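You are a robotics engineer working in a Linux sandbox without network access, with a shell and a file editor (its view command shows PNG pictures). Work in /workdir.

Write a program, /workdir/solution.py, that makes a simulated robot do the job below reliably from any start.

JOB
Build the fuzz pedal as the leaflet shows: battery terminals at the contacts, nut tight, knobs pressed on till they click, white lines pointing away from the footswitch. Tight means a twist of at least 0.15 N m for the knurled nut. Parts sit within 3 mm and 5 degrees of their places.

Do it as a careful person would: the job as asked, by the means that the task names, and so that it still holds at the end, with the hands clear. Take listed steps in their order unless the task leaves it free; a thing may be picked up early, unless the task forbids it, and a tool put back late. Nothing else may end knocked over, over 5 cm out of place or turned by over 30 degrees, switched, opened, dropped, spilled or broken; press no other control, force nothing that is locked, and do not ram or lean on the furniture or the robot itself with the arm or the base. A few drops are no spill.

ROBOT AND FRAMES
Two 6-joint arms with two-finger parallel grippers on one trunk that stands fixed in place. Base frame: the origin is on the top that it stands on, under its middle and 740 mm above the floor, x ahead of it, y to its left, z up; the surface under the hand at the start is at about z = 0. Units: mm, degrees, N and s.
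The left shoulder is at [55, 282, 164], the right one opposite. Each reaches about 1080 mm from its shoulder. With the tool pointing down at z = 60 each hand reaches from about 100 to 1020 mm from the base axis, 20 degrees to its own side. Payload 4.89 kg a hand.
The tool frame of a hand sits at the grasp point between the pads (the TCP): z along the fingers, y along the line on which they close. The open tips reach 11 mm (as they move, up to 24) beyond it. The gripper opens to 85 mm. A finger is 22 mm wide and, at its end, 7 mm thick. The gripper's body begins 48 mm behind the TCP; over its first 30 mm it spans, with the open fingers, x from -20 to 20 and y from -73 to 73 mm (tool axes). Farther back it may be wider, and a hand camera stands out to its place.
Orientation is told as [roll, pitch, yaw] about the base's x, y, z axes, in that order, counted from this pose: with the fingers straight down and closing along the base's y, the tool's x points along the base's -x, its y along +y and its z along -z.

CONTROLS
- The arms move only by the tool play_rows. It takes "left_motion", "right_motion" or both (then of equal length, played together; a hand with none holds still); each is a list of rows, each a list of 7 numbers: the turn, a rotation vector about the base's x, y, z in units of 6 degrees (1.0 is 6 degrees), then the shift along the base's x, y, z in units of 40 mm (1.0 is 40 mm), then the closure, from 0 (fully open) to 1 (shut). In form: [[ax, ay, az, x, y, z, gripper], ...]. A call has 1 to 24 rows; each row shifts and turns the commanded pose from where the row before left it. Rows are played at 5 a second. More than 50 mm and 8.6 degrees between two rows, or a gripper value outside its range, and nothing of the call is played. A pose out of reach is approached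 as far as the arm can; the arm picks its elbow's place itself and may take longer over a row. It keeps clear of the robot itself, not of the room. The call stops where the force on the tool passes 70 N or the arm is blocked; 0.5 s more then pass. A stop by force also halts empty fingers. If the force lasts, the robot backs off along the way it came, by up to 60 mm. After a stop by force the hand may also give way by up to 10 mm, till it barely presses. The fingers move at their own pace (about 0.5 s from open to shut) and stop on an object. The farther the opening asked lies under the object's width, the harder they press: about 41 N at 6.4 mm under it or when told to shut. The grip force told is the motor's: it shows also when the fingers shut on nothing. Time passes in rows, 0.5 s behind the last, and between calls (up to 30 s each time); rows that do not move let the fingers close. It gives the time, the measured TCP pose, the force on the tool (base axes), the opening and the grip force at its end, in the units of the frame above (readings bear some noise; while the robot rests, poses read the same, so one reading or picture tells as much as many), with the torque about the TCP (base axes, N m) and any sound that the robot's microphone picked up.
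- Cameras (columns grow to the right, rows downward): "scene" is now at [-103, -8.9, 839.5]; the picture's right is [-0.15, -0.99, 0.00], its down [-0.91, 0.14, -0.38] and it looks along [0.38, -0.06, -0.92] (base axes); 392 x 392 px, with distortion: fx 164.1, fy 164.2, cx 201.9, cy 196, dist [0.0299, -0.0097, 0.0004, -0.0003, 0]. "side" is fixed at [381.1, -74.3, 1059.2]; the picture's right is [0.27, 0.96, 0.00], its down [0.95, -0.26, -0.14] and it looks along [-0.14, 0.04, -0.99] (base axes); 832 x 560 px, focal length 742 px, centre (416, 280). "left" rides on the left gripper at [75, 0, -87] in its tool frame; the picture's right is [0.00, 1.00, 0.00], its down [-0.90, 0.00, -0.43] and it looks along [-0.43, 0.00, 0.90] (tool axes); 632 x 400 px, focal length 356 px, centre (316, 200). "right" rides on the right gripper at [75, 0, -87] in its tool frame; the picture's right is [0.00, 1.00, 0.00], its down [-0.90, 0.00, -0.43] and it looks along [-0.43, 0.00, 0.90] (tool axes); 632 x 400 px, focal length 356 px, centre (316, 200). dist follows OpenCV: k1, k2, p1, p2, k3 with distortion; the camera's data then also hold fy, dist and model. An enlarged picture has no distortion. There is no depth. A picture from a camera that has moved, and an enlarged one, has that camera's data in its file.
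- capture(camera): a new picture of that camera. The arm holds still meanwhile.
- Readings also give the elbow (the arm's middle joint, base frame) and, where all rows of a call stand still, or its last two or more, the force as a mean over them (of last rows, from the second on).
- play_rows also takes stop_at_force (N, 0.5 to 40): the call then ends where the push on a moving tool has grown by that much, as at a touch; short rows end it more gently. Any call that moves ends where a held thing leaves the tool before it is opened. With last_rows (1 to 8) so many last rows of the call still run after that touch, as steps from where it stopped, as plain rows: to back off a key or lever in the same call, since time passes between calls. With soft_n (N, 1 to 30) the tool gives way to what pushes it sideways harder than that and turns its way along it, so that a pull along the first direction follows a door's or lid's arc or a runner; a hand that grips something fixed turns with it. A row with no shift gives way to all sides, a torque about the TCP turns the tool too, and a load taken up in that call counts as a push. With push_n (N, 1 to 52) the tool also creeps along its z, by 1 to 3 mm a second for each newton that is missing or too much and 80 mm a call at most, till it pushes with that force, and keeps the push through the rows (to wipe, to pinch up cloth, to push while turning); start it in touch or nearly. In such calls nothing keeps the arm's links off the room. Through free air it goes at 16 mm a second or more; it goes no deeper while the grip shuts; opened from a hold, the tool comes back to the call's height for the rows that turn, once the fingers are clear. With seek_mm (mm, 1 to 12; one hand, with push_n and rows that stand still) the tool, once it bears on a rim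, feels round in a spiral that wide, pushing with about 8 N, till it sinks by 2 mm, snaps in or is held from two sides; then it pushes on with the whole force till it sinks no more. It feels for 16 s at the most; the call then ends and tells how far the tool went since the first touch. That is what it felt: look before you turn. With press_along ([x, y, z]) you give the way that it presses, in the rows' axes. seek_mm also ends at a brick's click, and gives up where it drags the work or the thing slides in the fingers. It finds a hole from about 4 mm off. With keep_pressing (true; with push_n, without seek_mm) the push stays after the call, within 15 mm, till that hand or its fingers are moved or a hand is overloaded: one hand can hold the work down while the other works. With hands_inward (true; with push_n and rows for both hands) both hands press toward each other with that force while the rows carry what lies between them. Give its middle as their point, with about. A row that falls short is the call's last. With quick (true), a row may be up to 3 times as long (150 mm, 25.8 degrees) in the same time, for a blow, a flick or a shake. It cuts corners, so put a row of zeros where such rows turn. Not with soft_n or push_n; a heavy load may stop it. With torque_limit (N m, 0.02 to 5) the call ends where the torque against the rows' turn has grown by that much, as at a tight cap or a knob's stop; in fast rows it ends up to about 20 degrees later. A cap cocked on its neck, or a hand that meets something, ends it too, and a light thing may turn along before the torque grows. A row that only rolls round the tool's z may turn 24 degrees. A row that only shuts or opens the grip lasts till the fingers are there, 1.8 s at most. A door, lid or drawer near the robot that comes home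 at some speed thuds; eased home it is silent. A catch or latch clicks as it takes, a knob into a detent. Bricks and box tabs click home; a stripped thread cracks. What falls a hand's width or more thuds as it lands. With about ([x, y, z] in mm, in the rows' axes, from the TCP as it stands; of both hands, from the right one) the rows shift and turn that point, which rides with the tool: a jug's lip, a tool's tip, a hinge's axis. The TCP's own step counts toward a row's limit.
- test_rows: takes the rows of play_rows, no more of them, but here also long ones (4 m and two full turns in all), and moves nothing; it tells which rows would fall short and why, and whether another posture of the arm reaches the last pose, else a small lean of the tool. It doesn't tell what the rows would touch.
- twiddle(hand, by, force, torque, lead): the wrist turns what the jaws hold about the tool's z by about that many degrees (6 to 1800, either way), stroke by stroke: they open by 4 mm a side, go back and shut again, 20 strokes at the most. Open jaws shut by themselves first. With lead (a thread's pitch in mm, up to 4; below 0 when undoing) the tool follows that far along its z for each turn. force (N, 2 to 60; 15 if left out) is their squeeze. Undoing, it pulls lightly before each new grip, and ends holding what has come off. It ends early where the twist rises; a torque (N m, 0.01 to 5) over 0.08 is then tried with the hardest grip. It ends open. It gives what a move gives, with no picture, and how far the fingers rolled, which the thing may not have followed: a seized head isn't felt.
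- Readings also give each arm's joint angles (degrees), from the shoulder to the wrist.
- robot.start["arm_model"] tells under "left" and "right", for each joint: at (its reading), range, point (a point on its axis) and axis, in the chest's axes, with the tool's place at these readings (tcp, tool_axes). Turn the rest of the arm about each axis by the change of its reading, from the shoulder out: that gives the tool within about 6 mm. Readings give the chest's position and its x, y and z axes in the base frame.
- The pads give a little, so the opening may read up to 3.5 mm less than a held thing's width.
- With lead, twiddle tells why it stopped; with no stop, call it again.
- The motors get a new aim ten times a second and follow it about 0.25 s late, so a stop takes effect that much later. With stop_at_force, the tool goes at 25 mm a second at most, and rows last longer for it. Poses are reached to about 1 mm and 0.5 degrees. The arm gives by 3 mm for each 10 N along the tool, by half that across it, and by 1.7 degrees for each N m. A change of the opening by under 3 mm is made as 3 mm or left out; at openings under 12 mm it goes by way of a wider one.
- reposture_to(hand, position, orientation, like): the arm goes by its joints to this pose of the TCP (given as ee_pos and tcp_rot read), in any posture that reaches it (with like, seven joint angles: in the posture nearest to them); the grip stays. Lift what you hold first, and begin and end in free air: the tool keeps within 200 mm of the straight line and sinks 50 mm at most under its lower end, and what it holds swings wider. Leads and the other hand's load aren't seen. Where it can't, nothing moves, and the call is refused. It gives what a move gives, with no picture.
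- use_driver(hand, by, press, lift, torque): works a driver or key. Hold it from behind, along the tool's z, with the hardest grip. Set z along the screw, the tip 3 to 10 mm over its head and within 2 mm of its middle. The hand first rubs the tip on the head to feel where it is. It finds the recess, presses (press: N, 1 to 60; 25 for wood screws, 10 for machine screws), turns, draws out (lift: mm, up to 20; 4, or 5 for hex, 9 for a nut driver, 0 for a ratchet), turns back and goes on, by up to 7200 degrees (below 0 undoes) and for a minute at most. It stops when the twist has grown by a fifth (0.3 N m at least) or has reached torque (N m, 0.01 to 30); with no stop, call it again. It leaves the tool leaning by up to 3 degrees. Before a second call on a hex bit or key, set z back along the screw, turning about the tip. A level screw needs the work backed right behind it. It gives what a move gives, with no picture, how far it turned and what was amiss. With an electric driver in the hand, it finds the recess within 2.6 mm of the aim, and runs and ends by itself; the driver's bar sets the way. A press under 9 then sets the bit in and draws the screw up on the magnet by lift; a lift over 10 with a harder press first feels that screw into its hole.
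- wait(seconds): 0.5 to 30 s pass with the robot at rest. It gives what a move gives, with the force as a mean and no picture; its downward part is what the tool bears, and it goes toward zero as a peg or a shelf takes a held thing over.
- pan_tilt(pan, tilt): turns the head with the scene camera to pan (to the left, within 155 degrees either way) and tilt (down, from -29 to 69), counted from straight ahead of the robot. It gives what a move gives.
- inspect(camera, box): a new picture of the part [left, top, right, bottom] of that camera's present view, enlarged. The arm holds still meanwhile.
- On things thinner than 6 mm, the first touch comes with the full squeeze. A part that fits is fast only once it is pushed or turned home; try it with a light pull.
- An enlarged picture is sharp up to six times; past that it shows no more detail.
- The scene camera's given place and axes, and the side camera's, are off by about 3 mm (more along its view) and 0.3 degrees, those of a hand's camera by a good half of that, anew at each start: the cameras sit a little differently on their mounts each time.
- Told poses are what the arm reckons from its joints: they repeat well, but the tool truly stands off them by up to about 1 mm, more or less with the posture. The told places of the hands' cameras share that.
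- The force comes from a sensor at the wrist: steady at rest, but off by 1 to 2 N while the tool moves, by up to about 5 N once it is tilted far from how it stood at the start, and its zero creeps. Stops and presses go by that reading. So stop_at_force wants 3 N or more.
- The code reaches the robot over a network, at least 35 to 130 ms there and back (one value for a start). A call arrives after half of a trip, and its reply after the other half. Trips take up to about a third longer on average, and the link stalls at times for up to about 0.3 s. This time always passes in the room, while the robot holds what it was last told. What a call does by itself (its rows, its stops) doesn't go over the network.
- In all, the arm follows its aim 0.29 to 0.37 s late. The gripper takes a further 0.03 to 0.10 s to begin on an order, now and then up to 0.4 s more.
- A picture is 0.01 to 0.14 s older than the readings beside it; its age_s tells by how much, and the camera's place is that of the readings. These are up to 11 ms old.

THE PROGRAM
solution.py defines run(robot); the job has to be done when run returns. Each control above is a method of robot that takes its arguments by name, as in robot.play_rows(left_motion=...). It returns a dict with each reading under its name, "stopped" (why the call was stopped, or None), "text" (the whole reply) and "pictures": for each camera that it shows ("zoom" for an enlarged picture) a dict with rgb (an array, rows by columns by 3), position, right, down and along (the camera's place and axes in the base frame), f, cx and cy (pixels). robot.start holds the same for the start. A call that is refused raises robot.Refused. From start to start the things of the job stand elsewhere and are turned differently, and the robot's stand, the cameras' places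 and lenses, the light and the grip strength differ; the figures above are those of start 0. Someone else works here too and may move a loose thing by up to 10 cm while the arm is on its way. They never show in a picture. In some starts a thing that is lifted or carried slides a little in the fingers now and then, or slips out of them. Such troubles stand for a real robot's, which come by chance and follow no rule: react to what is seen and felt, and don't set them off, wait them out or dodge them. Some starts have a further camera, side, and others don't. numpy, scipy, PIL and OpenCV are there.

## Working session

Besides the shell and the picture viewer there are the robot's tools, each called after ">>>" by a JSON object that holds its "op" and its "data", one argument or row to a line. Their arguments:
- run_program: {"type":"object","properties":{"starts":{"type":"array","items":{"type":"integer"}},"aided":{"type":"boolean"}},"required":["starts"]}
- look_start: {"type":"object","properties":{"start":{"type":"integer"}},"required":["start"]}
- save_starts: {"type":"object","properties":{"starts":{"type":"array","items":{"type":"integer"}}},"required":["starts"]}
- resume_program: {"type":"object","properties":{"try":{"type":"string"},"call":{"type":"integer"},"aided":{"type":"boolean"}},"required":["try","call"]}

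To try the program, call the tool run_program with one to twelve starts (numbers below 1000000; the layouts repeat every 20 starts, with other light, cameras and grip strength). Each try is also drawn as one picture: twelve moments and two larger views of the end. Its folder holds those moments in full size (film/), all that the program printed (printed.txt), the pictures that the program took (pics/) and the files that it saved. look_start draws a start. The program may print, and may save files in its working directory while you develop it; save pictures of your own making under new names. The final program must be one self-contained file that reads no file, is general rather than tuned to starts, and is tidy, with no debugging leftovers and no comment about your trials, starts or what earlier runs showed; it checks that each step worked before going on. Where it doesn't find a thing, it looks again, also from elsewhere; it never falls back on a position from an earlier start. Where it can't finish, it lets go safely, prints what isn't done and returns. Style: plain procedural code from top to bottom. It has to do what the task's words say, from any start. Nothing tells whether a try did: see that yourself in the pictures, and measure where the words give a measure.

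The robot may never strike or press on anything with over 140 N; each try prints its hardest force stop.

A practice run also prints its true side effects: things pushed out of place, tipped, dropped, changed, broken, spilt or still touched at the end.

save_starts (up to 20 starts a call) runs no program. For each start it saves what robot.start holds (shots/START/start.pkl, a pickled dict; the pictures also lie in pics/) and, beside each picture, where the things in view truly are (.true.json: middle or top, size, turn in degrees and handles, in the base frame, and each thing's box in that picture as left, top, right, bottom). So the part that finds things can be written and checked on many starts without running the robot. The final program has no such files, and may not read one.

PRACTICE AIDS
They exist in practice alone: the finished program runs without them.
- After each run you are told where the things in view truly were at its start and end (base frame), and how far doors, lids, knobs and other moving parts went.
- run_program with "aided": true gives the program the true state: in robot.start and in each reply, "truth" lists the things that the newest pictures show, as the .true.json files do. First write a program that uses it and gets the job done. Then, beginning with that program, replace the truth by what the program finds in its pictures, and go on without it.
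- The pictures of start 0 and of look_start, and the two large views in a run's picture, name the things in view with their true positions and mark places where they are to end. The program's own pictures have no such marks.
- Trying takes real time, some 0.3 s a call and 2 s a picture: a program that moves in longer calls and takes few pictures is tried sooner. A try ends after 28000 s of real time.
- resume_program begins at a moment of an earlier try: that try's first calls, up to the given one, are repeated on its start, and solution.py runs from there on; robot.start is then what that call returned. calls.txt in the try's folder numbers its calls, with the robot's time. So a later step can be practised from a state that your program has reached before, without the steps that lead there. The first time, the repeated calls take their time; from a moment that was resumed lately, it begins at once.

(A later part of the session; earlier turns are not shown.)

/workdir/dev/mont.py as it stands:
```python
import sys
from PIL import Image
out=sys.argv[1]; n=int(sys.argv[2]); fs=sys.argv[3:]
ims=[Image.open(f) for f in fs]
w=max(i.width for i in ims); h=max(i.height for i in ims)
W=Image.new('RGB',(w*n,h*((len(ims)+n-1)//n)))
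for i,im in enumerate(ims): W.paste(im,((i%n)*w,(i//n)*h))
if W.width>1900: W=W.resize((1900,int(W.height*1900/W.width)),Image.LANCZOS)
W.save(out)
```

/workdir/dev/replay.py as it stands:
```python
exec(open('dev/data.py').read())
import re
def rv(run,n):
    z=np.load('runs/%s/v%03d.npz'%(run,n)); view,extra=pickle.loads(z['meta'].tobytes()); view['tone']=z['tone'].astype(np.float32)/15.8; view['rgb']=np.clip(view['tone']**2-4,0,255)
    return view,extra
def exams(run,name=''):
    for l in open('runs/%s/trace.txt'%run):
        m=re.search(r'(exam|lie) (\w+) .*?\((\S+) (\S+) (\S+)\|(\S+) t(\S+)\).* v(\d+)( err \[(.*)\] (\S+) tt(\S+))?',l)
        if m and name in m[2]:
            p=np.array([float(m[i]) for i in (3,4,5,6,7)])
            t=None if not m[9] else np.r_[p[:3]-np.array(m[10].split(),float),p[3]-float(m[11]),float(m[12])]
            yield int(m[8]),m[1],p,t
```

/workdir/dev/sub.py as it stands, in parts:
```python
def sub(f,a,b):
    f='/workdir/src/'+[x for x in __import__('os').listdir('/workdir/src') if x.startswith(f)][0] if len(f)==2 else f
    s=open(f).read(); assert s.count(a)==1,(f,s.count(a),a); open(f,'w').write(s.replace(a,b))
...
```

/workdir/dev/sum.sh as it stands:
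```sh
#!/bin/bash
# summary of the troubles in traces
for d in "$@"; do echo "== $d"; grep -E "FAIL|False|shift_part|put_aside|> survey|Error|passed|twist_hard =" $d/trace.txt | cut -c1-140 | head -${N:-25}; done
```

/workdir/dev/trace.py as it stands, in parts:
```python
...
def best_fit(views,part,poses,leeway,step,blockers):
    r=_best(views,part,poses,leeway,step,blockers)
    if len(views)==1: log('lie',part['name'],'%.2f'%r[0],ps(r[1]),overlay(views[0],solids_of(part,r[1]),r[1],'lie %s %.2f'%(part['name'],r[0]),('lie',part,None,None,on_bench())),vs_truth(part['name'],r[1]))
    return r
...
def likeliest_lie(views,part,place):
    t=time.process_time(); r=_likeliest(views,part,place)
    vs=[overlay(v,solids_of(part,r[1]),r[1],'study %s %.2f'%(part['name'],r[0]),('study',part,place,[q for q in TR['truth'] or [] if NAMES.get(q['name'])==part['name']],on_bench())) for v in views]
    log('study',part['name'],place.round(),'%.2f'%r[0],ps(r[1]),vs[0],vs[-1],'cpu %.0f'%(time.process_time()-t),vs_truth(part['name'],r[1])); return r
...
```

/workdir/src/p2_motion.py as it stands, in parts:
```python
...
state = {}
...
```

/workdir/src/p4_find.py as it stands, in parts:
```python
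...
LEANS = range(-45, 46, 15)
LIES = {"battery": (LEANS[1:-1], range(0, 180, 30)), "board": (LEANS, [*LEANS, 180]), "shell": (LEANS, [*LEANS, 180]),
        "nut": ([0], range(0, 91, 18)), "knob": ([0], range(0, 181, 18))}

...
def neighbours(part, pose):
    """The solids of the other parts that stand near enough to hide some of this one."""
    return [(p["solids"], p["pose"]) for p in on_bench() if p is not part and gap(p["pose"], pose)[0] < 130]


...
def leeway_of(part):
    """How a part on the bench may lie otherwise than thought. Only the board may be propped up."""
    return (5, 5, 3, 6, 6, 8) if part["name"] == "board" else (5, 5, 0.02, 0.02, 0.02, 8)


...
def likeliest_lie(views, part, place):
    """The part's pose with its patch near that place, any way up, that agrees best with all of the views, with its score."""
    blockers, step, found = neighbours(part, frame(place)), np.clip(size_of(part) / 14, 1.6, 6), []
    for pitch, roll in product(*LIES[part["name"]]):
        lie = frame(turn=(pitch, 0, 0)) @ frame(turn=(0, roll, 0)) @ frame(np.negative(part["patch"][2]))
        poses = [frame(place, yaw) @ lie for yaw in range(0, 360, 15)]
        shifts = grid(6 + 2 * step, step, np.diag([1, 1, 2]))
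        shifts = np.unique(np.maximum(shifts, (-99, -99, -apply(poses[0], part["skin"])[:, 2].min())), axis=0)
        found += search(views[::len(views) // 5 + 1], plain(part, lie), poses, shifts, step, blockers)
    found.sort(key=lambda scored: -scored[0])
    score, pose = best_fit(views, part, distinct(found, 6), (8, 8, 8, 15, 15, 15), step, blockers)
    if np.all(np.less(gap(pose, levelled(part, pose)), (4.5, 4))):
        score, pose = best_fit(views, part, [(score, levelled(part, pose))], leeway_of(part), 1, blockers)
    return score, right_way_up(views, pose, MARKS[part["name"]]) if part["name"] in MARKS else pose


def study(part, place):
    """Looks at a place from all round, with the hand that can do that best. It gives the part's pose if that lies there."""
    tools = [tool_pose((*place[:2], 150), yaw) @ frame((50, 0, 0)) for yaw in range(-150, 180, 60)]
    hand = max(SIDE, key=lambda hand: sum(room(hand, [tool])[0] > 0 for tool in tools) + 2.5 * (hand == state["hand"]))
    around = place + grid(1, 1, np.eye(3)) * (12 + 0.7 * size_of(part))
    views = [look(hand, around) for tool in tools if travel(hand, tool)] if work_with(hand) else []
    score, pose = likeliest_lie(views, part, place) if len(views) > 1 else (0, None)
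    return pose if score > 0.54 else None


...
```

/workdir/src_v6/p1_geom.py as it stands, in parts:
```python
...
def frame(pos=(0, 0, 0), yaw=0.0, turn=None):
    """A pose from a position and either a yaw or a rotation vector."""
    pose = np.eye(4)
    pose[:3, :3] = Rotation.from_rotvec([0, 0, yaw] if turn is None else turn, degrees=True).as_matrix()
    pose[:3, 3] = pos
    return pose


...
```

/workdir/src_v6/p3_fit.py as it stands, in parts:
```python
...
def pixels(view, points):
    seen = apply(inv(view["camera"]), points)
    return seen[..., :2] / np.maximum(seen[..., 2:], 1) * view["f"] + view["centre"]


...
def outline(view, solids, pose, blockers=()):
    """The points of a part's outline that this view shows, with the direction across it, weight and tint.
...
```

```bash
cd /workdir && cat src/p3_fit.py; cat build.sh; cat dev/trace.py
```

```text
# ---------------------------------------------------------------------------------------------
# Pictures, and fitting the outline of a part to them
# ---------------------------------------------------------------------------------------------

LENS = frame((75, 0, -87), turn=(0, -25.53, 0)) @ frame(yaw=90)


def view_from(hand, tool, picture):
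    """A picture's optics with the pose of the camera, and with what the hand itself puts in the way."""
    own = [(finger_solids(reading(hand, "width")), tool)]
    if state["held"]:
        own.append((state["held"]["solids"], tool @ state["held"]["in_hand"]))
    return dict(tool=tool, camera=tool @ state["lens"][hand], own=own, f=picture["f"],
                centre=np.array([picture["cx"], picture["cy"]]) - 0.5, size=np.array(picture["rgb"].shape[1::-1]))


def pixels(view, points):
    seen = apply(inv(view["camera"]), points)
    return seen[..., :2] / np.maximum(seen[..., 2:], 1) * view["f"] + view["centre"]


def on_level(view, spots, height):
    """Where the rays through these pixels meet the level plane at that height."""
    spots = np.asarray(spots, float)
    rays = np.concatenate([(spots - view["centre"]) / view["f"], np.ones_like(spots[..., :1])], -1) @ view["camera"][:3, :3].T
    eye = view["camera"][:3, 3]
    return eye + rays * (height - eye[2]) / np.minimum(rays[..., 2:], -0.05)


def in_picture(view, spots, margin=3):
    return ((spots >= margin) & (spots <= view["size"] - 1 - margin)).all(-1)


def look(hand, around=None):
    """A new view from the hand: all of it, or enlarged around these points."""
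    if around is None:
        picture = call("capture", camera=hand)["pictures"][hand]
    else:
        whole = view_from(hand, measured(hand), state["optics"][hand])
        spots, size = pixels(whole, around), whole["size"]
        half = size / 2 * np.clip(((np.ptp(spots, axis=0) + 14) / size).max(), 1 / 6, 1)
        middle = np.clip((spots.min(0) + spots.max(0)) / 2, half, size - half)
        picture = call("inspect", camera=hand, box=[int(round(v)) for v in (*(middle - half), *(middle + half))])["pictures"]["zoom"]
    tone = cv2.GaussianBlur(np.sqrt(picture["rgb"].astype(np.float32) + 4), (0, 0), 1.0)
    return dict(view_from(hand, measured(hand), picture), tone=tone)


def brightness(view, points):
    """The picture's brightness at a table of points."""
    return cv2.remap(view["tone"].mean(2), pixels(view, points).astype(np.float32), None, cv2.INTER_LINEAR)


def finger_solids(width):
    """What the fingers hide from the hand's camera, in the tool frame."""
    tip, y = tip_reach(width), width / 2
    return [solid for s in (-1, 1) for solid in (
        block(0, s * (y + 3.9), 11.2, 3.9, tip - 38, tip + 0.3), block(0, s * (y + 10), 9, 6, tip - 40, tip - 8),
        block(0, s * (y + 16), 19, 16, tip - 75, tip - 36))]


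def hidden(points, eye, solids, margin=0.15):
    """Which of the points are hidden from the eye by one of the solids."""
    ray = (eye - points) / norm(eye - points, axis=1, keepdims=True)
    ray[np.abs(ray) < 1e-9] = 1e-9
    result = np.zeros(len(points), bool)
    for s in solids:
        if s["hole"]:
            continue
        start, half = points - s["mid"], s["half"] + margin
        a, b = (-half - start) / ray, (half - start) / ray
        enter, leave = np.minimum(a, b).max(1), np.maximum(a, b).min(1)
        if s["corner"] == s["half"][0] == s["half"][1]:
            slope = (ray[:, :2] ** 2).sum(1)
            nearest = -(start[:, :2] * ray[:, :2]).sum(1) / slope
            inside = half[0] ** 2 - ((start[:, :2] + nearest[:, None] * ray[:, :2]) ** 2).sum(1)
            run = np.where(inside > 0, np.sqrt(np.abs(inside) / slope), -1e9)
            enter, leave = np.maximum(enter, nearest - run), np.minimum(leave, nearest + run)
        result |= (leave > np.maximum(enter, 0)) & (leave > 1.2)
    return result


def contour(solid, eye):
    """Points on a solid's outline as seen from the eye, each with the direction across the outline."""
    rim, normals, bevel, mid, half = (solid[key] for key in ("rim", "normals", "bevel", "mid", "half"))
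    toward = ((eye[:2] - rim) * normals).sum(1)
    facing = toward > 0
    points, along = [], []
    near = 1 if eye[2] > mid[2] else -1
    for up in (near, -near) if solid["foot"] else (near,):
        z = mid[2] + up * (half[2] - bevel)
        seen = (eye[2] - z) * up > 0
        shown = solid["used"] & ((facing != seen) | (solid["lid"] and seen))
        points.append(np.c_[rim[shown], np.full(shown.sum(), z)])
        along.append(np.c_[-normals[shown, 1], normals[shown, 0], np.zeros(shown.sum())])
    if not solid["hole"] and half[2] > 2:
        heights = mid[2] + np.arange(bevel + 1 - half[2], half[2] - bevel - 0.5, 1.5)
        for i in np.flatnonzero(facing != np.roll(facing, 1)):
            out = normals[i] * abs(toward[i - 1]) + normals[i - 1] * abs(toward[i])
            out /= norm(out)
            edge = mid[:2] + np.sign(out) * (half[:2] - solid["corner"]) + out * (solid["corner"] - bevel)
            points.append(np.c_[np.tile(edge, (len(heights), 1)), heights])
            along.append(np.tile(UP, (len(heights), 1)))
    points = np.vstack(points)
    across = np.cross(np.vstack(along), eye - points)
    across *= np.where((across * (points - mid)).sum(1) < 0, -1, 1)[:, None] / (norm(across, axis=1, keepdims=True) + 1e-9)
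    return points + bevel * across, across


def outline(view, solids, pose, blockers=()):
    """The points of a part's outline that this view shows, with the direction across it, weight and tint.

    blockers are pairs of solids and their pose that may stand in front, as the fingers may.
    """
    eye = view["camera"][:3, 3]
    own_eye = apply(inv(pose), eye)
    rows = []
    for s in solids:
        if s["weight"] > 0:
            points, across = contour(s, own_eye)
            others = [o for o in solids if o is not s and not (s["hole"] and bored(o, s))]
            rows.append(np.c_[points, across, np.tile([s["weight"], *s["tint"]], (len(points), 1))][~hidden(points, own_eye, others)])
    rows = np.vstack(rows)
    points = apply(pose, rows[:, :3])
    shown = in_picture(view, pixels(view, points))
    for others, place in (*view["own"], *blockers):
        if others is not solids:
            shown &= ~hidden(apply(inv(place), points), apply(inv(place), eye), others, 0.5)
    return points[shown], rows[shown, 3:6] @ pose[:3, :3].T, rows[shown, 6], rows[shown, 7:]


def bored(solid, hole):
    """Whether the hole opens in the top of that solid."""
    return abs(solid["mid"][2] + solid["half"][2] - hole["mid"][2] - hole["half"][2]) < 0.1


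def edge_offsets(view, points, across, reach):
    """How far across the outline the picture's best edge lies at each point, and how strong it is."""
    spots = pixels(view, points)
    ways = apply(inv(view["camera"]), points + across)[:, :2] - apply(inv(view["camera"]), points)[:, :2]
    ways /= norm(ways, axis=1, keepdims=True)
    scale = ((pixels(view, points + 0.1 * across) - spots) * ways).sum(1) * 10
    span = int(np.clip(reach * np.median(scale), 2, 60)) + 2
    steps = np.arange(-span, span + 1.0)
    lines = (spots[:, None] + steps[:, None] * ways[:, None]).astype(np.float32)
    profile = cv2.remap(view["tone"], lines[..., 0], lines[..., 1], cv2.INTER_LINEAR, borderMode=cv2.BORDER_REPLICATE)
    slope = norm(profile[:, 2:] - profile[:, :-2], axis=2) / 2
    peaks = (slope[:, 1:-1] >= slope[:, :-2]) & (slope[:, 1:-1] > slope[:, 2:])
    merit = np.sqrt(slope[:, 1:-1]) * peaks * np.exp(-(steps[2:-2] / span) ** 2)
    best = merit.argmax(1)
    a, b, c = (slope[np.arange(len(points)), best + i] for i in range(3))
    offsets = steps[best + 2] + np.clip(0.5 * (a - c) / np.minimum(a - 2 * b + c, -1e-6), -0.5, 0.5)
    return offsets / scale, b * (merit.max(1) > 0)


def fit(views, solids, pose, leeway, blockers=(), reaches=(3, 2, 1.4, 1, 0.7, 0.7)):
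    """Refines a part's pose, and tells what share of its outline then lies on edges in the pictures.

    leeway is how far off the given pose may be, along and about the base's axes.
    """
    first, hold, share = pose, 1 / np.square(leeway), 0.0
    for reach in reaches:
        rows = []
        for view in views:
            points, across, weight, _ = outline(view, solids, pose, blockers)
            if len(points):
                offsets, strength = edge_offsets(view, points, across, reach)
                rows.append(np.c_[across, np.radians(np.cross(points - pose[:3, 3], across)), offsets, weight, strength])
        if sum(map(len, rows)) < 12:
            return pose, 0.0
        rows = np.vstack(rows)
        slopes, (offsets, weight, strength) = rows[:, :6], rows[:, 6:].T
        trust = 4 * weight * np.clip(strength / 0.4, 0, 1) / (1 + (4 * offsets / reach) ** 2)
        drift = np.r_[pose[:3, 3] - first[:3, 3], turn_of(pose @ inv(first))]
        step = np.linalg.solve(slopes.T @ (slopes * trust[:, None]) + np.diag(hold), slopes.T @ (trust * offsets) - hold * drift)
        pose = frame(pose[:3, 3] + step[:3], turn=step[3:]) @ frame(turn=turn_of(pose))
        share = np.average(np.clip(strength / 0.25, 0, 1) * (np.abs(offsets - slopes @ step) < 0.4), weights=weight)
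    return pose, share


def grid(reach, step, axes):
    """Shifts of up to reach along each of the axes."""
    ticks = np.arange(-round(reach / step), round(reach / step) + 1) * step
    return np.stack(np.meshgrid(*[ticks] * len(axes)), -1).reshape(-1, len(axes)) @ np.array(axes)


def scored(views, solids, poses, shifts, step, blockers=()):
    """Each of the poses at the shift where the colours change across its outline as they should, with its score."""
    sums, totals = np.zeros((len(poses), len(shifts))), np.full(len(poses), 10.0)
    for view in views:
        depth = apply(inv(view["camera"]), poses[0][:3, 3])[2]
        tone = cv2.GaussianBlur(view["tone"], (0, 0), np.clip(0.5 * step * view["f"] / max(depth, 50), 0.5, 12))
        moves = (shifts @ view["camera"][:3, :3]).astype(np.float32)[:, None]
        for i, pose in enumerate(poses):
            points, across, weight, tint = outline(view, solids, pose, blockers)
            if len(points) == 0:
                continue
            few = slice(None, None, len(points) // 200 + 1)
            sides = []
            for side in (-step, step):
                seen = apply(inv(view["camera"]), points + side * across)[few].astype(np.float32) + moves
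                spots = (seen[..., :2] * (view["f"] / seen[..., 2:]) + view["centre"]).astype(np.float32)
                sides.append(cv2.remap(tone, spots, None, cv2.INTER_LINEAR, borderMode=cv2.BORDER_REPLICATE))
            sums[i] += np.clip(np.einsum("spc,pc->sp", sides[0] - sides[1], tint[few]) / 1.5, -1, 1) @ weight[few]
            totals[i] += weight[few].sum()
    return [(row.max() / total, frame(shifts[row.argmax()]) @ pose) for row, total, pose in zip(sums, totals, poses)]


def search(*arguments):
    """The scored poses, the best first."""
    return sorted(scored(*arguments), key=lambda found: -found[0])


FINGERS = [solid for s in (-1, 1) for solid in (block(10.95, s * 46.6, 0.05, 2.53, -26.76, 7.17, weight=2),
                                                block(0, s * 42.62, 11, 0.05, -26.76, 10.7, DARK, foot=False))]


def calibrate(hand):
    """Finds how the camera truly sits on the hand, from its pictures of the open fingers."""
    tool = measured(hand)
    views = [dict(look(hand, apply(tool, [(18, s * 56, -30), (-16, s * 38, 15), (16, s * 48, 15)])), own=[]) for s in (-1, 1)]
    found = search(views, FINGERS, [views[0]["tool"]], grid(8, 1, np.eye(3)), 1)[0][1]
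    found, share = fit(views, FINGERS, found, (3, 3, 3, 0.3, 0.3, 0.3), reaches=(1, 0.7, 0.5, 0.4, 0.3))
    if share > 0.5:
        state["lens"][hand] = inv(found) @ views[0]["camera"]
    return share > 0.5
#!/bin/bash
cd /workdir; cat src/p[1-9]*.py "$@" > solution.py; python3 -m py_compile solution.py && wc -l solution.py


# ---- dev tracing
import pickle, time, sys, traceback
np.set_printoptions(precision=2,suppress=True,linewidth=170)
NAMES={'pedal chassis':'chassis','block battery':'battery','circuit board':'board','pedal shell':'shell','knurled nut':'nut','pointer knob':'knob'}
TR=dict(f=open('trace.txt','w'),n=0,calls=0,depth=0,truth=None,fit=None)
def ps(p): return 'None' if p is None else "(%.1f %.1f %.1f|%.1f t%.1f)"%(*p[:3,3],yaw_of(p),tilt_of(p))
def log(*a):
    TR['f'].write('%d %s%s\n'%(TR['calls'],' '*TR['depth'],' '.join(map(str,a)))); TR['f'].flush()
def overlay(view,solids,pose,tag,extra=None):
    TR['n']+=1
    im=np.clip((np.clip(view['tone']**2-4,0,255)/255)**.7*255,0,255).astype(np.uint8)
    if pose is not None:
        for u,v in pixels(view,outline(view,solids,pose)[0]): cv2.circle(im,(int(round(u*16)),int(round(v*16))),12,(0,255,255),-1,cv2.LINE_AA,4)
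    cv2.putText(im,'%03d %s'%(TR['n'],tag),(4,16),0,.55,(255,255,0),1)
    cv2.imwrite('v%03d.jpg'%TR['n'],im[:,:,::-1])
    np.savez_compressed('v%03d.npz'%TR['n'],tone=np.clip(view['tone']*15.8,0,255).round().astype(np.uint8),meta=np.frombuffer(pickle.dumps((dict(view,tone=None),extra)),np.uint8))
    return 'v%03d'%TR['n']
_call=call
def call(control,**a):
    r=_call(control,**a); TR['calls']+=1
    if r.get('truth'):
        TR['truth']=r['truth']; d={q['name']:q for q in r['truth']}; n,c=d.get('knurled nut'),d.get('pedal shell')
        if n and c and 40<n['centre'][2]<50:
            rel=wrap(n['yaw']-d.get('pedal chassis',c)['yaw']); TR.setdefault('placed',rel); TR['nut']='nut past placed %.0f'%wrap(TR['placed']-rel)
    if control=='play_rows':
        h='left' if 'left_motion' in a else 'right'; opts={k:v for k,v in a.items() if 'motion' not in k}
        t=' | '.join(l for l in r['text'].split('\n') if l.startswith('heard') or 'leant' in l)
        if opts or r['stopped'] or t or r[h+'_contact_force'][2]>8 or len(a[h+'_motion'])==1 and not any(a[h+'_motion'][0][:6]):
            log('.',h[0],len(a[h+'_motion']),*['%s=%s'%(k[:4],v) for k,v in opts.items()],ps(measured(h)@DOWN),'F',r[h+'_contact_force'],'Tz',r[h+'_ft_torque'][2],'w',r[h+'_width'],r[h+'_gripper_force'],('STOP '+str(r['stopped'])[11:150]) if r['stopped'] else '',t)
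    return r
_look=look
def look(hand,around=None):
    v=_look(hand,around); TR['view']=v
    if around is None: log('whole',overlay(v,None,None,'whole'))
    return v
_fit=fit
def fit(*a,**k):
    r=_fit(*a,**k); TR.setdefault('fits',[]).append(r); return r
_search=search
def search(*a,**k):
    r=_search(*a,**k); TR.setdefault('scores',[]).append(r[0][0]); return r
def vs_truth(name,pose):
    T=[q for q in TR['truth'] or [] if NAMES.get(q['name'])==name]
    if not T or pose is None: return ''
    mid=apply(pose,(0,1.25*(name=='battery'),{'chassis':29,'battery':8.75,'board':14.6,'shell':16.5,'nut':4.5,'knob':8.25}[name]))
    q=min(T,key=lambda q:norm(q['centre']-mid)); return 'err %s %.1f tt%s'%((mid-q['centre']).round(1),wrap(yaw_of(pose)-q['yaw']),q['tilt'])
_best=best_fit
def best_fit(views,part,poses,leeway,step,blockers):
    r=_best(views,part,poses,leeway,step,blockers)
    if len(views)==1: log('lie',part['name'],'%.2f'%r[0],ps(r[1]),overlay(views[0],solids_of(part,r[1]),r[1],'lie %s %.2f'%(part['name'],r[0]),('lie',part,None,None,on_bench())),vs_truth(part['name'],r[1]))
    return r
_likeliest=likeliest_lie
def likeliest_lie(views,part,place):
    t=time.process_time(); r=_likeliest(views,part,place)
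    vs=[overlay(v,solids_of(part,r[1]),r[1],'study %s %.2f'%(part['name'],r[0]),('study',part,place,[q for q in TR['truth'] or [] if NAMES.get(q['name'])==part['name']],on_bench())) for v in views]
    log('study',part['name'],place.round(),'%.2f'%r[0],ps(r[1]),vs[0],vs[-1],'cpu %.0f'%(time.process_time()-t),vs_truth(part['name'],r[1])); return r
_hunt=hunt
def hunt(part,tools):
    pickle.dump({k:v for k,v in state.items() if k not in('robot',)},open('state_%d.pkl'%TR['calls'],'wb')); _hunt(part,tools)
    if part['pose'] is None: log('#### missing',part['name'],[(q['centre'],q['yaw'],q['tilt']) for q in TR['truth'] or [] if NAMES.get(q['name'])==part['name']])
_examine=examine
def examine(hand,part,poses,leeway,shifts=STILL):
    TR['fits']=[]; TR['scores']=[]; r=_examine(hand,part,poses,leeway,shifts); (p,sh),TR['score']=max(zip(TR['fits'],TR['scores'][1:]),key=lambda a:a[0][1]+a[1]); p=p if r is None else r
    log('exam',part['name'],'share %.2f score %.2f'%(sh,TR['score']),ps(p),'n%d'%len(outline(TR['view'],part['solids'],p,neighbours(part,p))[0]),'held' if part is state['held'] else '','moved %.1f %.1f'%gap(p,poses[0]),'FAIL' if r is None else '',overlay(TR['view'],solids_of(part,p),p,'%s %.2f %.2f'%(part['name'],sh,TR['score']),('exam',part,poses,leeway,shifts,on_bench())),vs_truth(part['name'],p)); return r
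def brief(x):
    if isinstance(x,dict): return x.get('name','{}')
    if isinstance(x,np.ndarray): return ps(x if x[2,2]>0 else x@DOWN) if x.shape==(4,4) else str(x)
    if isinstance(x,list): return str(np.round(x,2)) if x and isinstance(x[0],float) else '[%d]'%len(x)
    return str(x)[:30]
def traced(name,quiet=False):
    f=globals()[name]
    def g(*a,**k):
        if not quiet: log('>',name,*map(brief,a),'t=%.0f'%state.get('reading',{}).get('clock',0)); TR['depth']+=1
        r=f(*a,**k)
        if not quiet: TR['depth']-=1
        if r is False or (not quiet and r is not None and r is not True): log('<',name,*(map(brief,a) if quiet else ()),'=',brief(r))
        return r
    globals()[name]=g
for n in 'level_lens twist_hard install survey hunt pick_up put_on put_aside shift_part put_down sits tighten press_on'.split(): traced(n)
for n in 'travel park calibrate check_hold work_with in_reach over_nut run_down see_pedal'.split(): traced(n,True)
_run=run
def run(robot):
    t0=time.time()
    try: _run(robot); log('END'); print(TR.get('nut'))
    except Exception: traceback.print_exc(file=TR['f']); TR['f'].flush(); raise
    print('calls',TR['calls'],'clock %.0f cpu %.0f real %.0f'%(state['reading']['clock'],time.process_time(),time.time()-t0))
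```

```bash
cd /workdir && cat dev/resume.py dev/x9.py dev/restudy.py dev/sub.py; cat dev/drop.py; ls runs/043_start77 | head -30; ls runs/043_start77/state_*
```

```text
# ---- dev: goes on from a saved state
def begin(robot):
    state.update(pickle.load(open(RESUME,'rb')),robot=robot,reading=robot.start)
    for h in SIDE:
        if np.allclose(state['lens'][h],LENS): state['lens'][h]=LENS
    TR['calls']=int(RESUME.split('_')[-1][:-4])
    return True
_inst=install
def install(name,seat):
    if any(p['seat'] is not None and gap(p['seat'],seat)[0]<1 for p in state['parts']): return True
    return _inst(name,seat)

RESUME='/workdir/runs/038_start51/state_690.pkl'
STEPS=STEPS[:4]
exec(open('dev/replay.py').read())
# re-judges the studies of runs
for run in sys.argv[2:]:
  for l in open('runs/%s/trace.txt'%run):
    m=re.search(r'study (\w+) \[.*?\] (\S+) \((\S+) (\S+) (\S+)\|(\S+) t(\S+)\) v(\d+) v(\d+) cpu \d+ err \[(.*)\] (\S+) tt(\S+)',l)
    if m and eval(sys.argv[1],dict(name=m[1],s=float(m[2]),err=norm(np.array(m[10].split(),float)))):
        V=[rv(run,i) for i in range(int(m[8]),int(m[9])+1)]; _,part,place,T,bench=V[0][1]; state['parts']=bench
        s,p=likeliest_lie([v for v,_ in V],part,place); q=min(T,key=lambda q:norm(q['centre']-middle_of(part,p)))
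        print(run[-7:],'v'+m[8],m[1],'was',m[2],'now %.2f'%s,'tilt %.0f tt%s'%(tilt_of(p),q['tilt']),'err',(middle_of(part,p)-q['centre']).round(),flush=True)
def sub(f,a,b):
    f='/workdir/src/'+[x for x in __import__('os').listdir('/workdir/src') if x.startswith(f)][0] if len(f)==2 else f
    s=open(f).read(); assert s.count(a)==1,(f,s.count(a),a); open(f,'w').write(s.replace(a,b))
def cut(f,a,b,new):
    f='/workdir/src/'+[x for x in __import__('os').listdir('/workdir/src') if x.startswith(f)][0] if len(f)==2 else f
    s=open(f).read(); i=s.index(a); j=s.index(b,i+1) if b else len(s); open(f,'w').write(s[:i]+new+s[j:])


# ---- dev: lets parts fall in mid-carry, to practise the recovery
DROP=dict(rng=None,plan=None,armed=None)
_pick=pick_up
def pick_up(hand,part,*a):
    if DROP['rng'] is None:
        DROP['rng']=np.random.default_rng(int(np.asarray(state['robot'].start['pictures']['left']['rgb']).sum()))
        DROP['plan']=list(DROP_PLAN)
    r=_pick(hand,part,*a)
    if r and part['name'] in DROP['plan'] and tilt_of(measured(hand)@part['in_hand'])<45:
        DROP['plan'].remove(part['name']); DROP['armed']=DROP['rng'].uniform(0.6,1.05)
    return r
_call2=call
def call(control,**a):
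    key=[k for k in a if 'motion' in k]
    if control=='play_rows' and DROP['armed'] and len(a[key[0]])>2:
        rows=a[key[0]]; k=max(1,min(int(DROP['armed']*len(rows))-1,len(rows)-1)); DROP['armed']=None; hand=key[0].split('_')[0]
        w=(reading(hand,'width')+10)/OPEN
        a[key[0]]=[[*r[:6],r[6] if i<k else 1-w] for i,r in enumerate(rows[:k+2])]+[[0,0,0,0,0,0,1-w]]*(k<22)
        _call2(control,**a); log('#### dropped',state['held']['name'],'row',k,'of',len(rows))
        r=_call2(control,**{key[0]:[[0,0,0,0,0,0,1.0]]}); state['reading']=r; return dict(r,stopped='dropped')
    return _call2(control,**a)
DROP_PLAN=('battery','board','shell','nut','knob','battery','shell','nut','knob','knob')
calls.txt
film
film.png
pics
printed.txt
solution.py
state_190.pkl
state_244.pkl
state_356.pkl
state_510.pkl
state_583.pkl
state_642.pkl
state_727.pkl
state_87.pkl
trace.txt
v001.jpg
v001.npz
v002.jpg
v002.npz
v003.jpg
v003.npz
v004.jpg
v004.npz
v005.jpg
v005.npz
v006.jpg
v006.npz
v007.jpg
v007.npz
v008.jpg
runs/043_start77/state_190.pkl
runs/043_start77/state_244.pkl
runs/043_start77/state_356.pkl
runs/043_start77/state_510.pkl
runs/043_start77/state_583.pkl
runs/043_start77/state_642.pkl
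runs/043_start77/state_727.pkl
runs/043_start77/state_87.pkl
```

```bash
cd /workdir && for r in runs/043_*; do echo == $r; dev/sum.sh $r | tail -25; done 2>&1 | cut -c1-220 | head -150
```

```text
== runs/043_start77
10 > survey left t=11
42   exam chassis share 0.10 score 0.06 (203.1 -139.6 -0.0|-3.1 t0.0) n756  moved 5.1 0.8 FAIL v018 err [ 61.1 -29.6  -0. ] 0.9 tt0
42  < level_lens = False
42  > survey left t=30
85   < travel left (180.3 -137.1 135.0|-93.3 t0.2) = False
85   < see_pedal left (143.1 -89.0 32.5|-93.3 t0.2) = False
85  < put_on = False
85  > put_aside left t=65
125  > shift_part battery -4.018707895798036 t=107
142   > put_aside left t=147
142  > shift_part battery -4.018707895798036 t=147
158   > put_aside left t=166
158  > shift_part battery -4.018707895798036 t=166
169    < travel left (100.6 18.7 41.2|-19.3 t25.0) = False
169   > put_aside left t=178
174  > shift_part battery -4.018707895798036 t=189
190   > put_aside left t=210
242   < travel left (180.4 -137.0 135.0|-93.1 t0.2) = False
242   < see_pedal left (143.5 -89.6 33.8|-93.1 t0.2) = False
242  < put_on = False
242  > put_aside left t=282
312   exam chassis share 0.16 score 0.12 (159.1 -78.5 -0.0|5.8 t0.0) n886  moved 6.7 5.2 FAIL v096 err [17.1 31.5 -0. ] 9.8 tt0
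312   > survey left t=368
354   < travel left (172.9 -88.4 135.0|144.6 t0.1) = False
354   < see_pedal left (204.0 -81.0 61.2|144.6 t0.1) = False
== runs/043_start80
10 > survey left t=12
46   exam chassis share 0.14 score 0.10 (325.2 -28.9 -0.0|-20.6 t0.0) n741  moved 9.7 4.7 FAIL v022 err [48.2  8.1 -0. ] -9.6 tt0
46  < level_lens = False
46  > survey left t=34
92   exam chassis share 0.18 score 0.12 (255.3 12.4 0.0|-0.7 t0.0) n679  moved 4.7 4.9 FAIL v044 err [-21.7  49.4   0. ] 10.3 tt0
92   > survey left t=77
135   exam chassis share 0.20 score 0.06 (289.4 26.7 0.0|-9.7 t0.0) n838  moved 9.7 5.0 FAIL v062 err [12.4 63.7  0. ] 1.3 tt0
135   > survey left t=113
181   exam chassis share 0.09 score 0.03 (345.1 -13.3 0.0|174.4 t0.0) n726  moved 6.6 179.8 FAIL v084 err [68.1 23.7  0. ] -174.6 tt0
181   > survey left t=156
226   exam chassis share 0.14 score 0.03 (245.2 65.7 0.0|-11.7 t0.0) n899  moved 9.2 4.6 FAIL v104 err [-31.8 102.7   0. ] -0.7 tt0
226   > survey left t=193
264   exam shell share 0.21 score 0.12 (132.7 36.9 -0.0|-28.9 t0.0) n269  moved 5.1 0.1 FAIL v121 err [-24.3 -79.1   0.5] -1.9 tt0
265  < pick_up = False
265  > survey left t=230
307   exam chassis share 0.18 score 0.07 (316.1 72.5 0.0|-14.0 t0.0) n653  moved 11.5 0.2 FAIL v141 err [ 39.1 109.5   0. ] -3.0 tt0
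307   > survey left t=265
364   exam chassis share 0.40 score 0.19 (272.1 10.7 -0.0|168.0 t0.0) n399  moved 3.8 179.8 FAIL v162 err [-4.9 47.7 -0. ] 179.0 tt0
364   > survey left t=324
405   exam chassis share 0.25 score 0.15 (282.1 -10.9 -0.0|173.0 t0.0) n472  moved 10.4 179.8 FAIL v180 err [ 5.1 26.1 -0. ] -176.0 tt0
405   > survey left t=354
522   < twist_hard = [0.3  0.29 0.26 0.29]
528   < twist_hard = [0.3]
534   exam chassis share 0.18 score 0.04 (327.5 -38.4 -0.0|-1.8 t0.0) n475  moved 9.6 1.1 FAIL v204 err [47.5  0.6 -0. ] 8.2 tt0
534   > survey left t=570
== runs/043_start81
== runs/043_start81
10 > survey left t=11
59   exam chassis share 0.15 score 0.07 (212.8 3.3 -0.0|-139.6 t0.0) n656  moved 3.2 0.6 FAIL v025 err [-4.2 65.3 -0. ] 6.4 tt0
59   > survey left t=51
107   exam chassis share 0.11 score 0.12 (276.6 -69.5 0.0|-141.4 t0.0) n876  moved 10.5 0.2 FAIL v048 err [59.6 -7.5  0. ] 4.6 tt0
107   > survey left t=89
152   exam chassis share 0.19 score 0.12 (238.8 -49.9 0.0|-151.0 t0.0) n741  moved 7.7 5.6 FAIL v069 err [21.8 12.1  0. ] -5.0 tt0
152   > survey left t=127
226   exam chassis share 0.29 score 0.16 (251.1 -42.3 0.0|-150.2 t0.0) n406  moved 6.8 4.7 FAIL v096 err [33.1 20.7  0. ] -4.2 tt0
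226   > survey left t=207
267   exam chassis share 0.09 score 0.02 (289.8 -12.2 0.0|-149.9 t0.0) n372  moved 7.3 4.4 FAIL v113 err [71.8 50.8  0. ] -3.9 tt0
267   > survey left t=245
394   < twist_hard = [0.25 0.26 0.21 0.25]
402   < twist_hard = [0.24 0.22 0.26 0.28]
408   exam chassis share 0.15 score 0.03 (255.7 -6.2 0.0|30.6 t0.0) n434  moved 8.0 179.6 FAIL v138 err [36.7 56.8  0. ] 178.6 tt0
408   > survey left t=478
456   exam chassis share 0.15 score 0.07 (216.4 -2.8 0.0|-148.0 t0.0) n474  moved 2.7 0.4 FAIL v162 err [-2.6 60.2  0. ] -0.0 tt0
456   > survey left t=519
520   exam chassis share 0.14 score 0.03 (263.4 -34.4 0.0|33.8 t0.0) n531  moved 10.6 179.9 FAIL v183 err [44.4 28.6  0. ] -178.2 tt0
520   > survey left t=583
568   exam chassis share 0.16 score 0.07 (236.5 39.9 0.0|-142.0 t0.0) n573  moved 7.9 5.2 FAIL v198 err [ 17.5 102.9   0. ] 6.0 tt0
568   > survey left t=627
608   exam chassis share 0.17 score 0.05 (279.0 42.8 -0.0|-148.1 t0.0) n579  moved 9.1 4.9 FAIL v214 err [ 59.9 105.8  -0. ] -0.1 tt0
608   > survey left t=666
656 > put_aside left t=714
== runs/043_start82
== runs/043_start82
10 > survey left t=11
86   exam chassis share 0.12 score 0.06 (410.5 78.6 -0.0|-165.2 t0.0) n802  moved 5.0 5.2 FAIL v031 err [-37.5 -35.4  -0. ] -4.2 tt0
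86   > survey left t=82
129   exam chassis share 0.12 score 0.02 (353.4 117.9 -0.0|-148.6 t0.0) n832  moved 8.0 4.8 FAIL v047 err [-95.6   3.9  -0. ] 11.4 tt0
129   > survey left t=120
189   exam chassis share 0.19 score 0.05 (416.9 81.4 0.0|-170.6 t0.0) n399  moved 5.2 4.5 FAIL v071 err [-32.1 -32.6   0. ] -10.6 tt0
189   > survey left t=183
336   < twist_hard = [0.   0.26 0.27 0.24]
343   < twist_hard = [0.25 0.23]
430   exam chassis share 0.34 score 0.10 (424.4 63.9 0.1|13.9 t0.0) n576  moved 7.4 179.8 FAIL v127 err [-23.6 -50.1   0.1] 174.9 tt0
430   > survey left t=529
469   exam chassis share 0.23 score 0.13 (424.1 108.6 0.0|15.1 t0.0) n584  moved 9.5 180.0 FAIL v142 err [-23.9  -5.4   0. ] 176.1 tt0
469   > survey left t=566
516   exam chassis share 0.21 score 0.09 (408.5 129.2 0.0|-148.6 t0.0) n626  moved 7.8 5.3 FAIL v156 err [-39.5  15.2   0. ] 12.4 tt0
516   > survey left t=611
539 > put_aside left t=631
== runs/043_start83
10 > survey left t=12
40   exam chassis share 0.17 score 0.14 (340.7 -87.1 -0.0|106.4 t0.0) n762  moved 8.1 179.7 FAIL v016 err [-74.3 -19.1  -0. ] -174.6 tt0
40  < level_lens = False
40  > survey left t=32
99   exam chassis share 0.19 score 0.11 (390.7 -58.3 -0.0|-78.5 t0.0) n852  moved 11.6 5.5 FAIL v040 err [-24.3   9.7  -0. ] 0.5 tt0
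99   > survey left t=89
142   exam chassis share 0.15 score 0.10 (376.4 -51.9 0.0|-71.1 t0.0) n789  moved 3.2 5.0 FAIL v059 err [-38.6  16.1   0. ] 7.9 tt0
142   > survey left t=134
232   exam chassis share 0.11 score 0.06 (393.1 -25.3 0.0|-77.9 t0.0) n412  moved 11.5 0.2 FAIL v092 err [-20.9  42.7   0. ] 1.1 tt0
232   > survey left t=228
285   exam chassis share 0.16 score 0.08 (362.8 -95.4 -0.0|-83.9 t0.0) n353  moved 7.9 5.1 FAIL v111 err [-51.2 -27.4  -0. ] -4.9 tt0
285   > survey right t=277
323   exam chassis share 0.09 score 0.02 (397.8 23.8 -0.0|103.5 t0.0) n489  moved 7.8 179.8 FAIL v126 err [-17.2  91.8  -0. ] -177.5 tt0
323   > survey right t=306
355   exam chassis share 0.14 score 0.07 (358.4 -59.5 -0.0|108.0 t0.0) n471  moved 7.1 179.4 FAIL v139 err [-56.6   8.5  -0. ] -173.0 tt0
355   > survey right t=332
462   < twist_hard = [0.28 0.3  0.26 0.28]
470   < twist_hard = [0.3  0.28 0.28 0.28]
516   exam chassis share 0.27 score 0.10 (384.8 -49.3 -0.0|-74.3 t0.0) n523  moved 8.3 4.7 FAIL v168 err [-32.2  18.7  -0. ] 5.7 tt0
516   > survey right t=593
580   exam chassis share 0.14 score 0.11 (333.2 -79.9 -0.0|103.5 t0.0) n592  moved 9.1 179.8 FAIL v189 err [-83.8 -11.9  -0. ] -176.5 tt0
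580   > survey right t=655
618   exam chassis share 0.11 score 0.01 (392.9 10.2 -0.0|94.2 t0.0) n585  moved 2.3 179.9 FAIL v203 err [-24.1  78.2  -0. ] 174.2 tt0
618   > survey right t=695
665   exam chassis share 0.14 score 0.09 (356.5 -71.2 -0.0|108.3 t0.0) n623  moved 5.4 179.6 FAIL v217 err [-60.5  -3.2  -0. ] -171.7 tt0
== runs/043_start86
== runs/043_start86
10 > survey left t=10
42   exam chassis share 0.22 score 0.16 (328.3 -31.1 -0.0|-124.7 t0.0) n787  moved 11.3 4.8 FAIL v018 err [-33.7  23.9  -0. ] -8.7 tt0
42  < level_lens = False
42  > survey left t=27
162   exam chassis share 0.29 score 0.23 (339.3 -44.6 -0.0|-114.0 t0.0) n397  moved 7.2 0.4 FAIL v060 err [-22.7  10.4  -0. ] 1.0 tt0
162   > survey left t=142
217   exam chassis share 0.35 score 0.29 (291.4 -26.5 0.0|72.0 t0.0) n477  moved 1.0 179.9 FAIL v082 err [-70.6  28.5   0. ] -173.0 tt0
217   > survey left t=186
330   < twist_hard = [0.27 0.27]
338   < twist_hard = [0.2  0.25 0.22 0.25]
344   exam chassis share 0.38 score 0.29 (296.3 -20.0 0.0|60.5 t0.0) n485  moved 7.7 179.9 FAIL v103 err [-66.7  36.    0. ] 176.5 tt0
344   > survey left t=394
409   exam chassis share 0.27 score 0.16 (323.5 -35.2 0.0|-115.9 t0.0) n534  moved 7.6 5.3 FAIL v125 err [-40.5  20.8   0. ] 0.1 tt0
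409   > survey left t=451
488   exam chassis share 0.29 score 0.10 (314.4 -25.0 0.0|59.0 t0.0) n590  moved 8.7 179.9 FAIL v151 err [-49.6  31.    0. ] 175.0 tt0
488   > survey left t=524
536 > put_aside left t=561
```

```bash
cd /workdir && cp -r src src_v7 && python3 - <<'E'
exec(open('dev/sub.py').read())
sub('p4','''LIES = {"battery": (LEANS[1:-1], range(0, 180, 30)), "board": (LEANS, [*LEANS, 180]), "shell": (LEANS, [*LEANS, 180]),
        "nut": ([0], range(0, 91, 18)), "knob": ([0], range(0, 181, 18))}''',
'''LIES = {"battery": [*product(LEANS[1:-1], range(0, 180, 30))], "board": [*product(LEANS, [*LEANS, 180])],
        "shell": [*product(LEANS, [*LEANS, 180]), (-90, 0), (90, 0), (0, -90), (0, 90)],
        "nut": [*product([0], range(0, 91, 18))], "knob": [*product([0], range(0, 181, 18))]}''')
sub('p4','in product(*LIES[part["name"]]):','in LIES[part["name"]]:')
E
./build.sh dev/trace.py; cat dev/replay.py; python3 dev/restudy.py "name=='shell'" 043_start77
```

```text
1693 solution.py
exec(open('dev/data.py').read())
import re
def rv(run,n):
    z=np.load('runs/%s/v%03d.npz'%(run,n)); view,extra=pickle.loads(z['meta'].tobytes()); view['tone']=z['tone'].astype(np.float32)/15.8; view['rgb']=np.clip(view['tone']**2-4,0,255)
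    return view,extra
def exams(run,name=''):
    for l in open('runs/%s/trace.txt'%run):
        m=re.search(r'(exam|lie) (\w+) .*?\((\S+) (\S+) (\S+)\|(\S+) t(\S+)\).* v(\d+)( err \[(.*)\] (\S+) tt(\S+))?',l)
        if m and name in m[2]:
            p=np.array([float(m[i]) for i in (3,4,5,6,7)])
            t=None if not m[9] else np.r_[p[:3]-np.array(m[10].split(),float),p[3]-float(m[11]),float(m[12])]
            yield int(m[8]),m[1],p,t
start77 v175 shell was 0.85 now 0.85 tilt 180 tt180 err [ 0. -0.  1.]
start77 v194 shell was 0.79 now 0.79 tilt 147 tt146 err [ 0. -1. -0.]
start77 v210 shell was 0.11 now 0.56 tilt 90 tt90 err [-0. -0.  0.]
start77 v248 shell was 0.12 now 0.57 tilt 90 tt90 err [-0. -0.  0.]
```

```bash
cd /workdir && python3 dev/mont.py /tmp/m.png 3 runs/043_start77/v21[0-5].jpg
```

```text
(no output)
```

View /tmp/m.png

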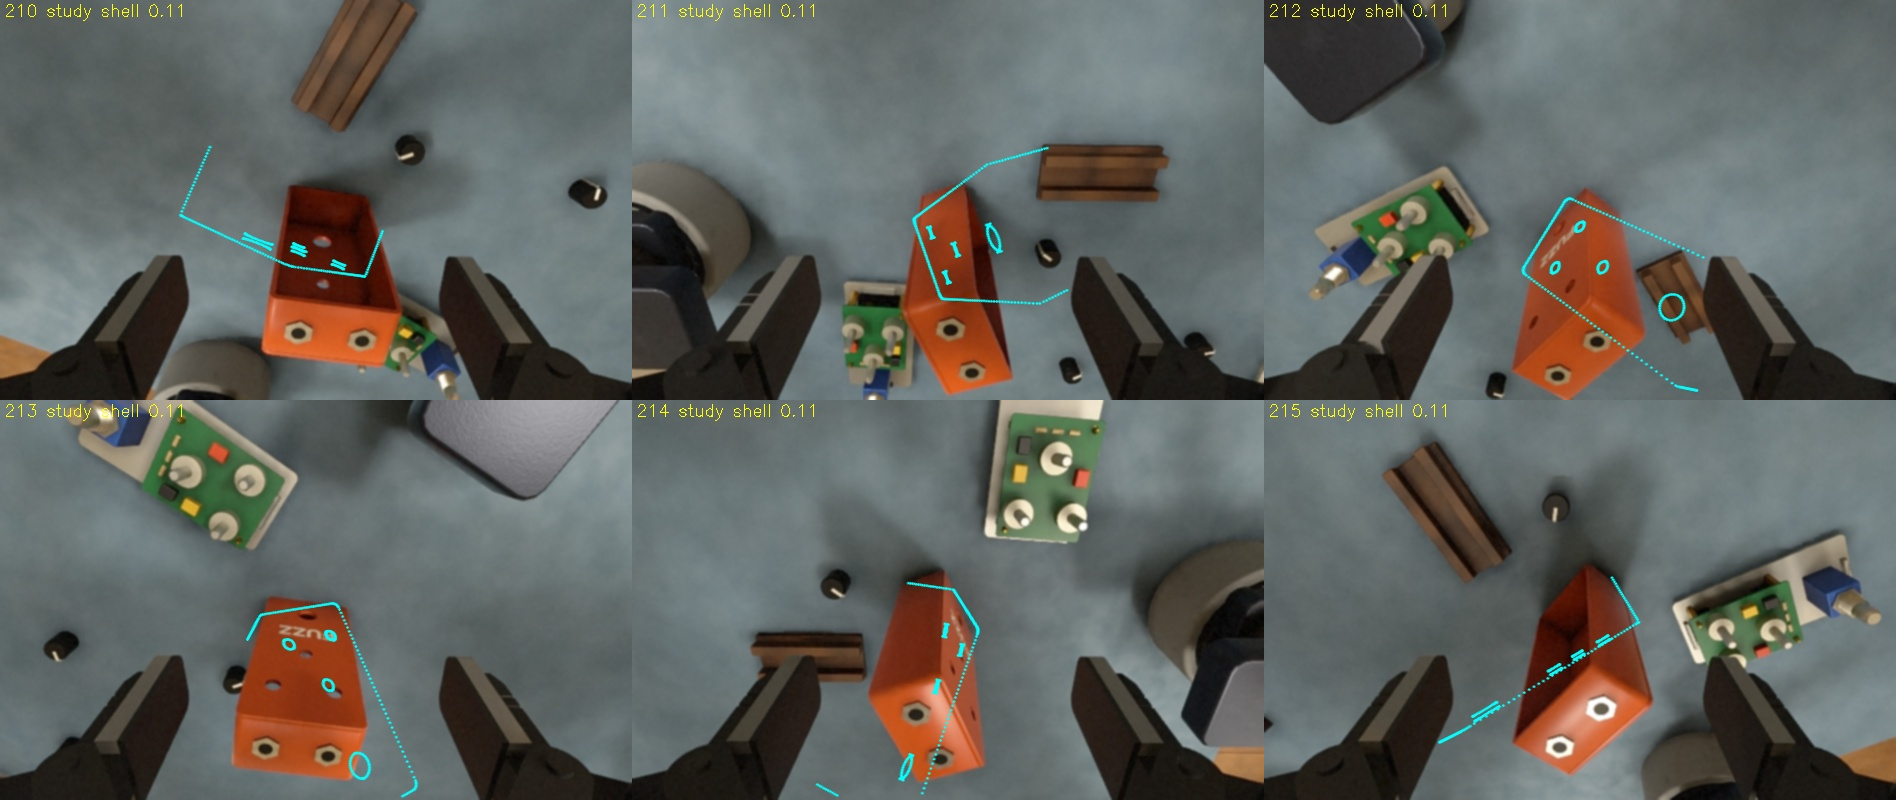

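```bash
cd /workdir && python3 - <<'E'
exec(open('dev/sub.py').read())
sub('p4','''    return pose if score > 0.54 else None''','''    return pose if score > (0.45 if part["name"] == "shell" else 0.54) else None''')
E
./build.sh dev/trace.py; cat > /tmp/t.py <<'E'
exec(open('dev/replay.py').read())
ims=[]
for a in (210,248):
    V=[rv('043_start77',i) for i in range(a,a+6)]; _,part,place,T,bench=V[0][1]; state['parts']=bench
    views=[v for v,_ in V]
    s,p=likeliest_lie(views,part,place); print(s,p.round(2))
    for alt in (frame((0,0,33),turn=(0,180,0)),frame(yaw=180),frame((0,0,33),turn=(180,0,0))):
        print('alt',best_fit(views,part,[(0,p@alt)],leeway_of(part),1,neighbours(part,p))[0])
    for v in views[:3]:
        im=np.clip((v['rgb']/255)**.7*255,0,255).astype(np.uint8).copy()
        for u,w in pixels(v,outline(v,part['solids'],p)[0]): cv2.circle(im,(int(u),int(w)),1,(0,255,255),-1)
        ims.append(im[:,:,::-1])
cv2.imwrite('/tmp/m.png',np.vstack([np.hstack(ims[:3]),np.hstack(ims[3:])]))
E
python3 /tmp/t.py
```

```text
1693 solution.py
0.5642322355293878 [[  0.35   0.    -0.94 221.06]
 [ -0.94   0.    -0.35  10.44]
 [ -0.     1.     0.    60.04]
 [  0.     0.     0.     1.  ]]
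alt 0.4761377415491093
alt 0.4762119498229925
alt 0.48614947141139986
0.573840986835574 [[  0.35   0.    -0.94 220.96]
 [ -0.94   0.    -0.35  10.78]
 [ -0.     1.     0.    60.03]
 [  0.     0.     0.     1.  ]]
alt 0.4741632228548419
alt 0.47854283882542425
alt 0.4915999038068034
```

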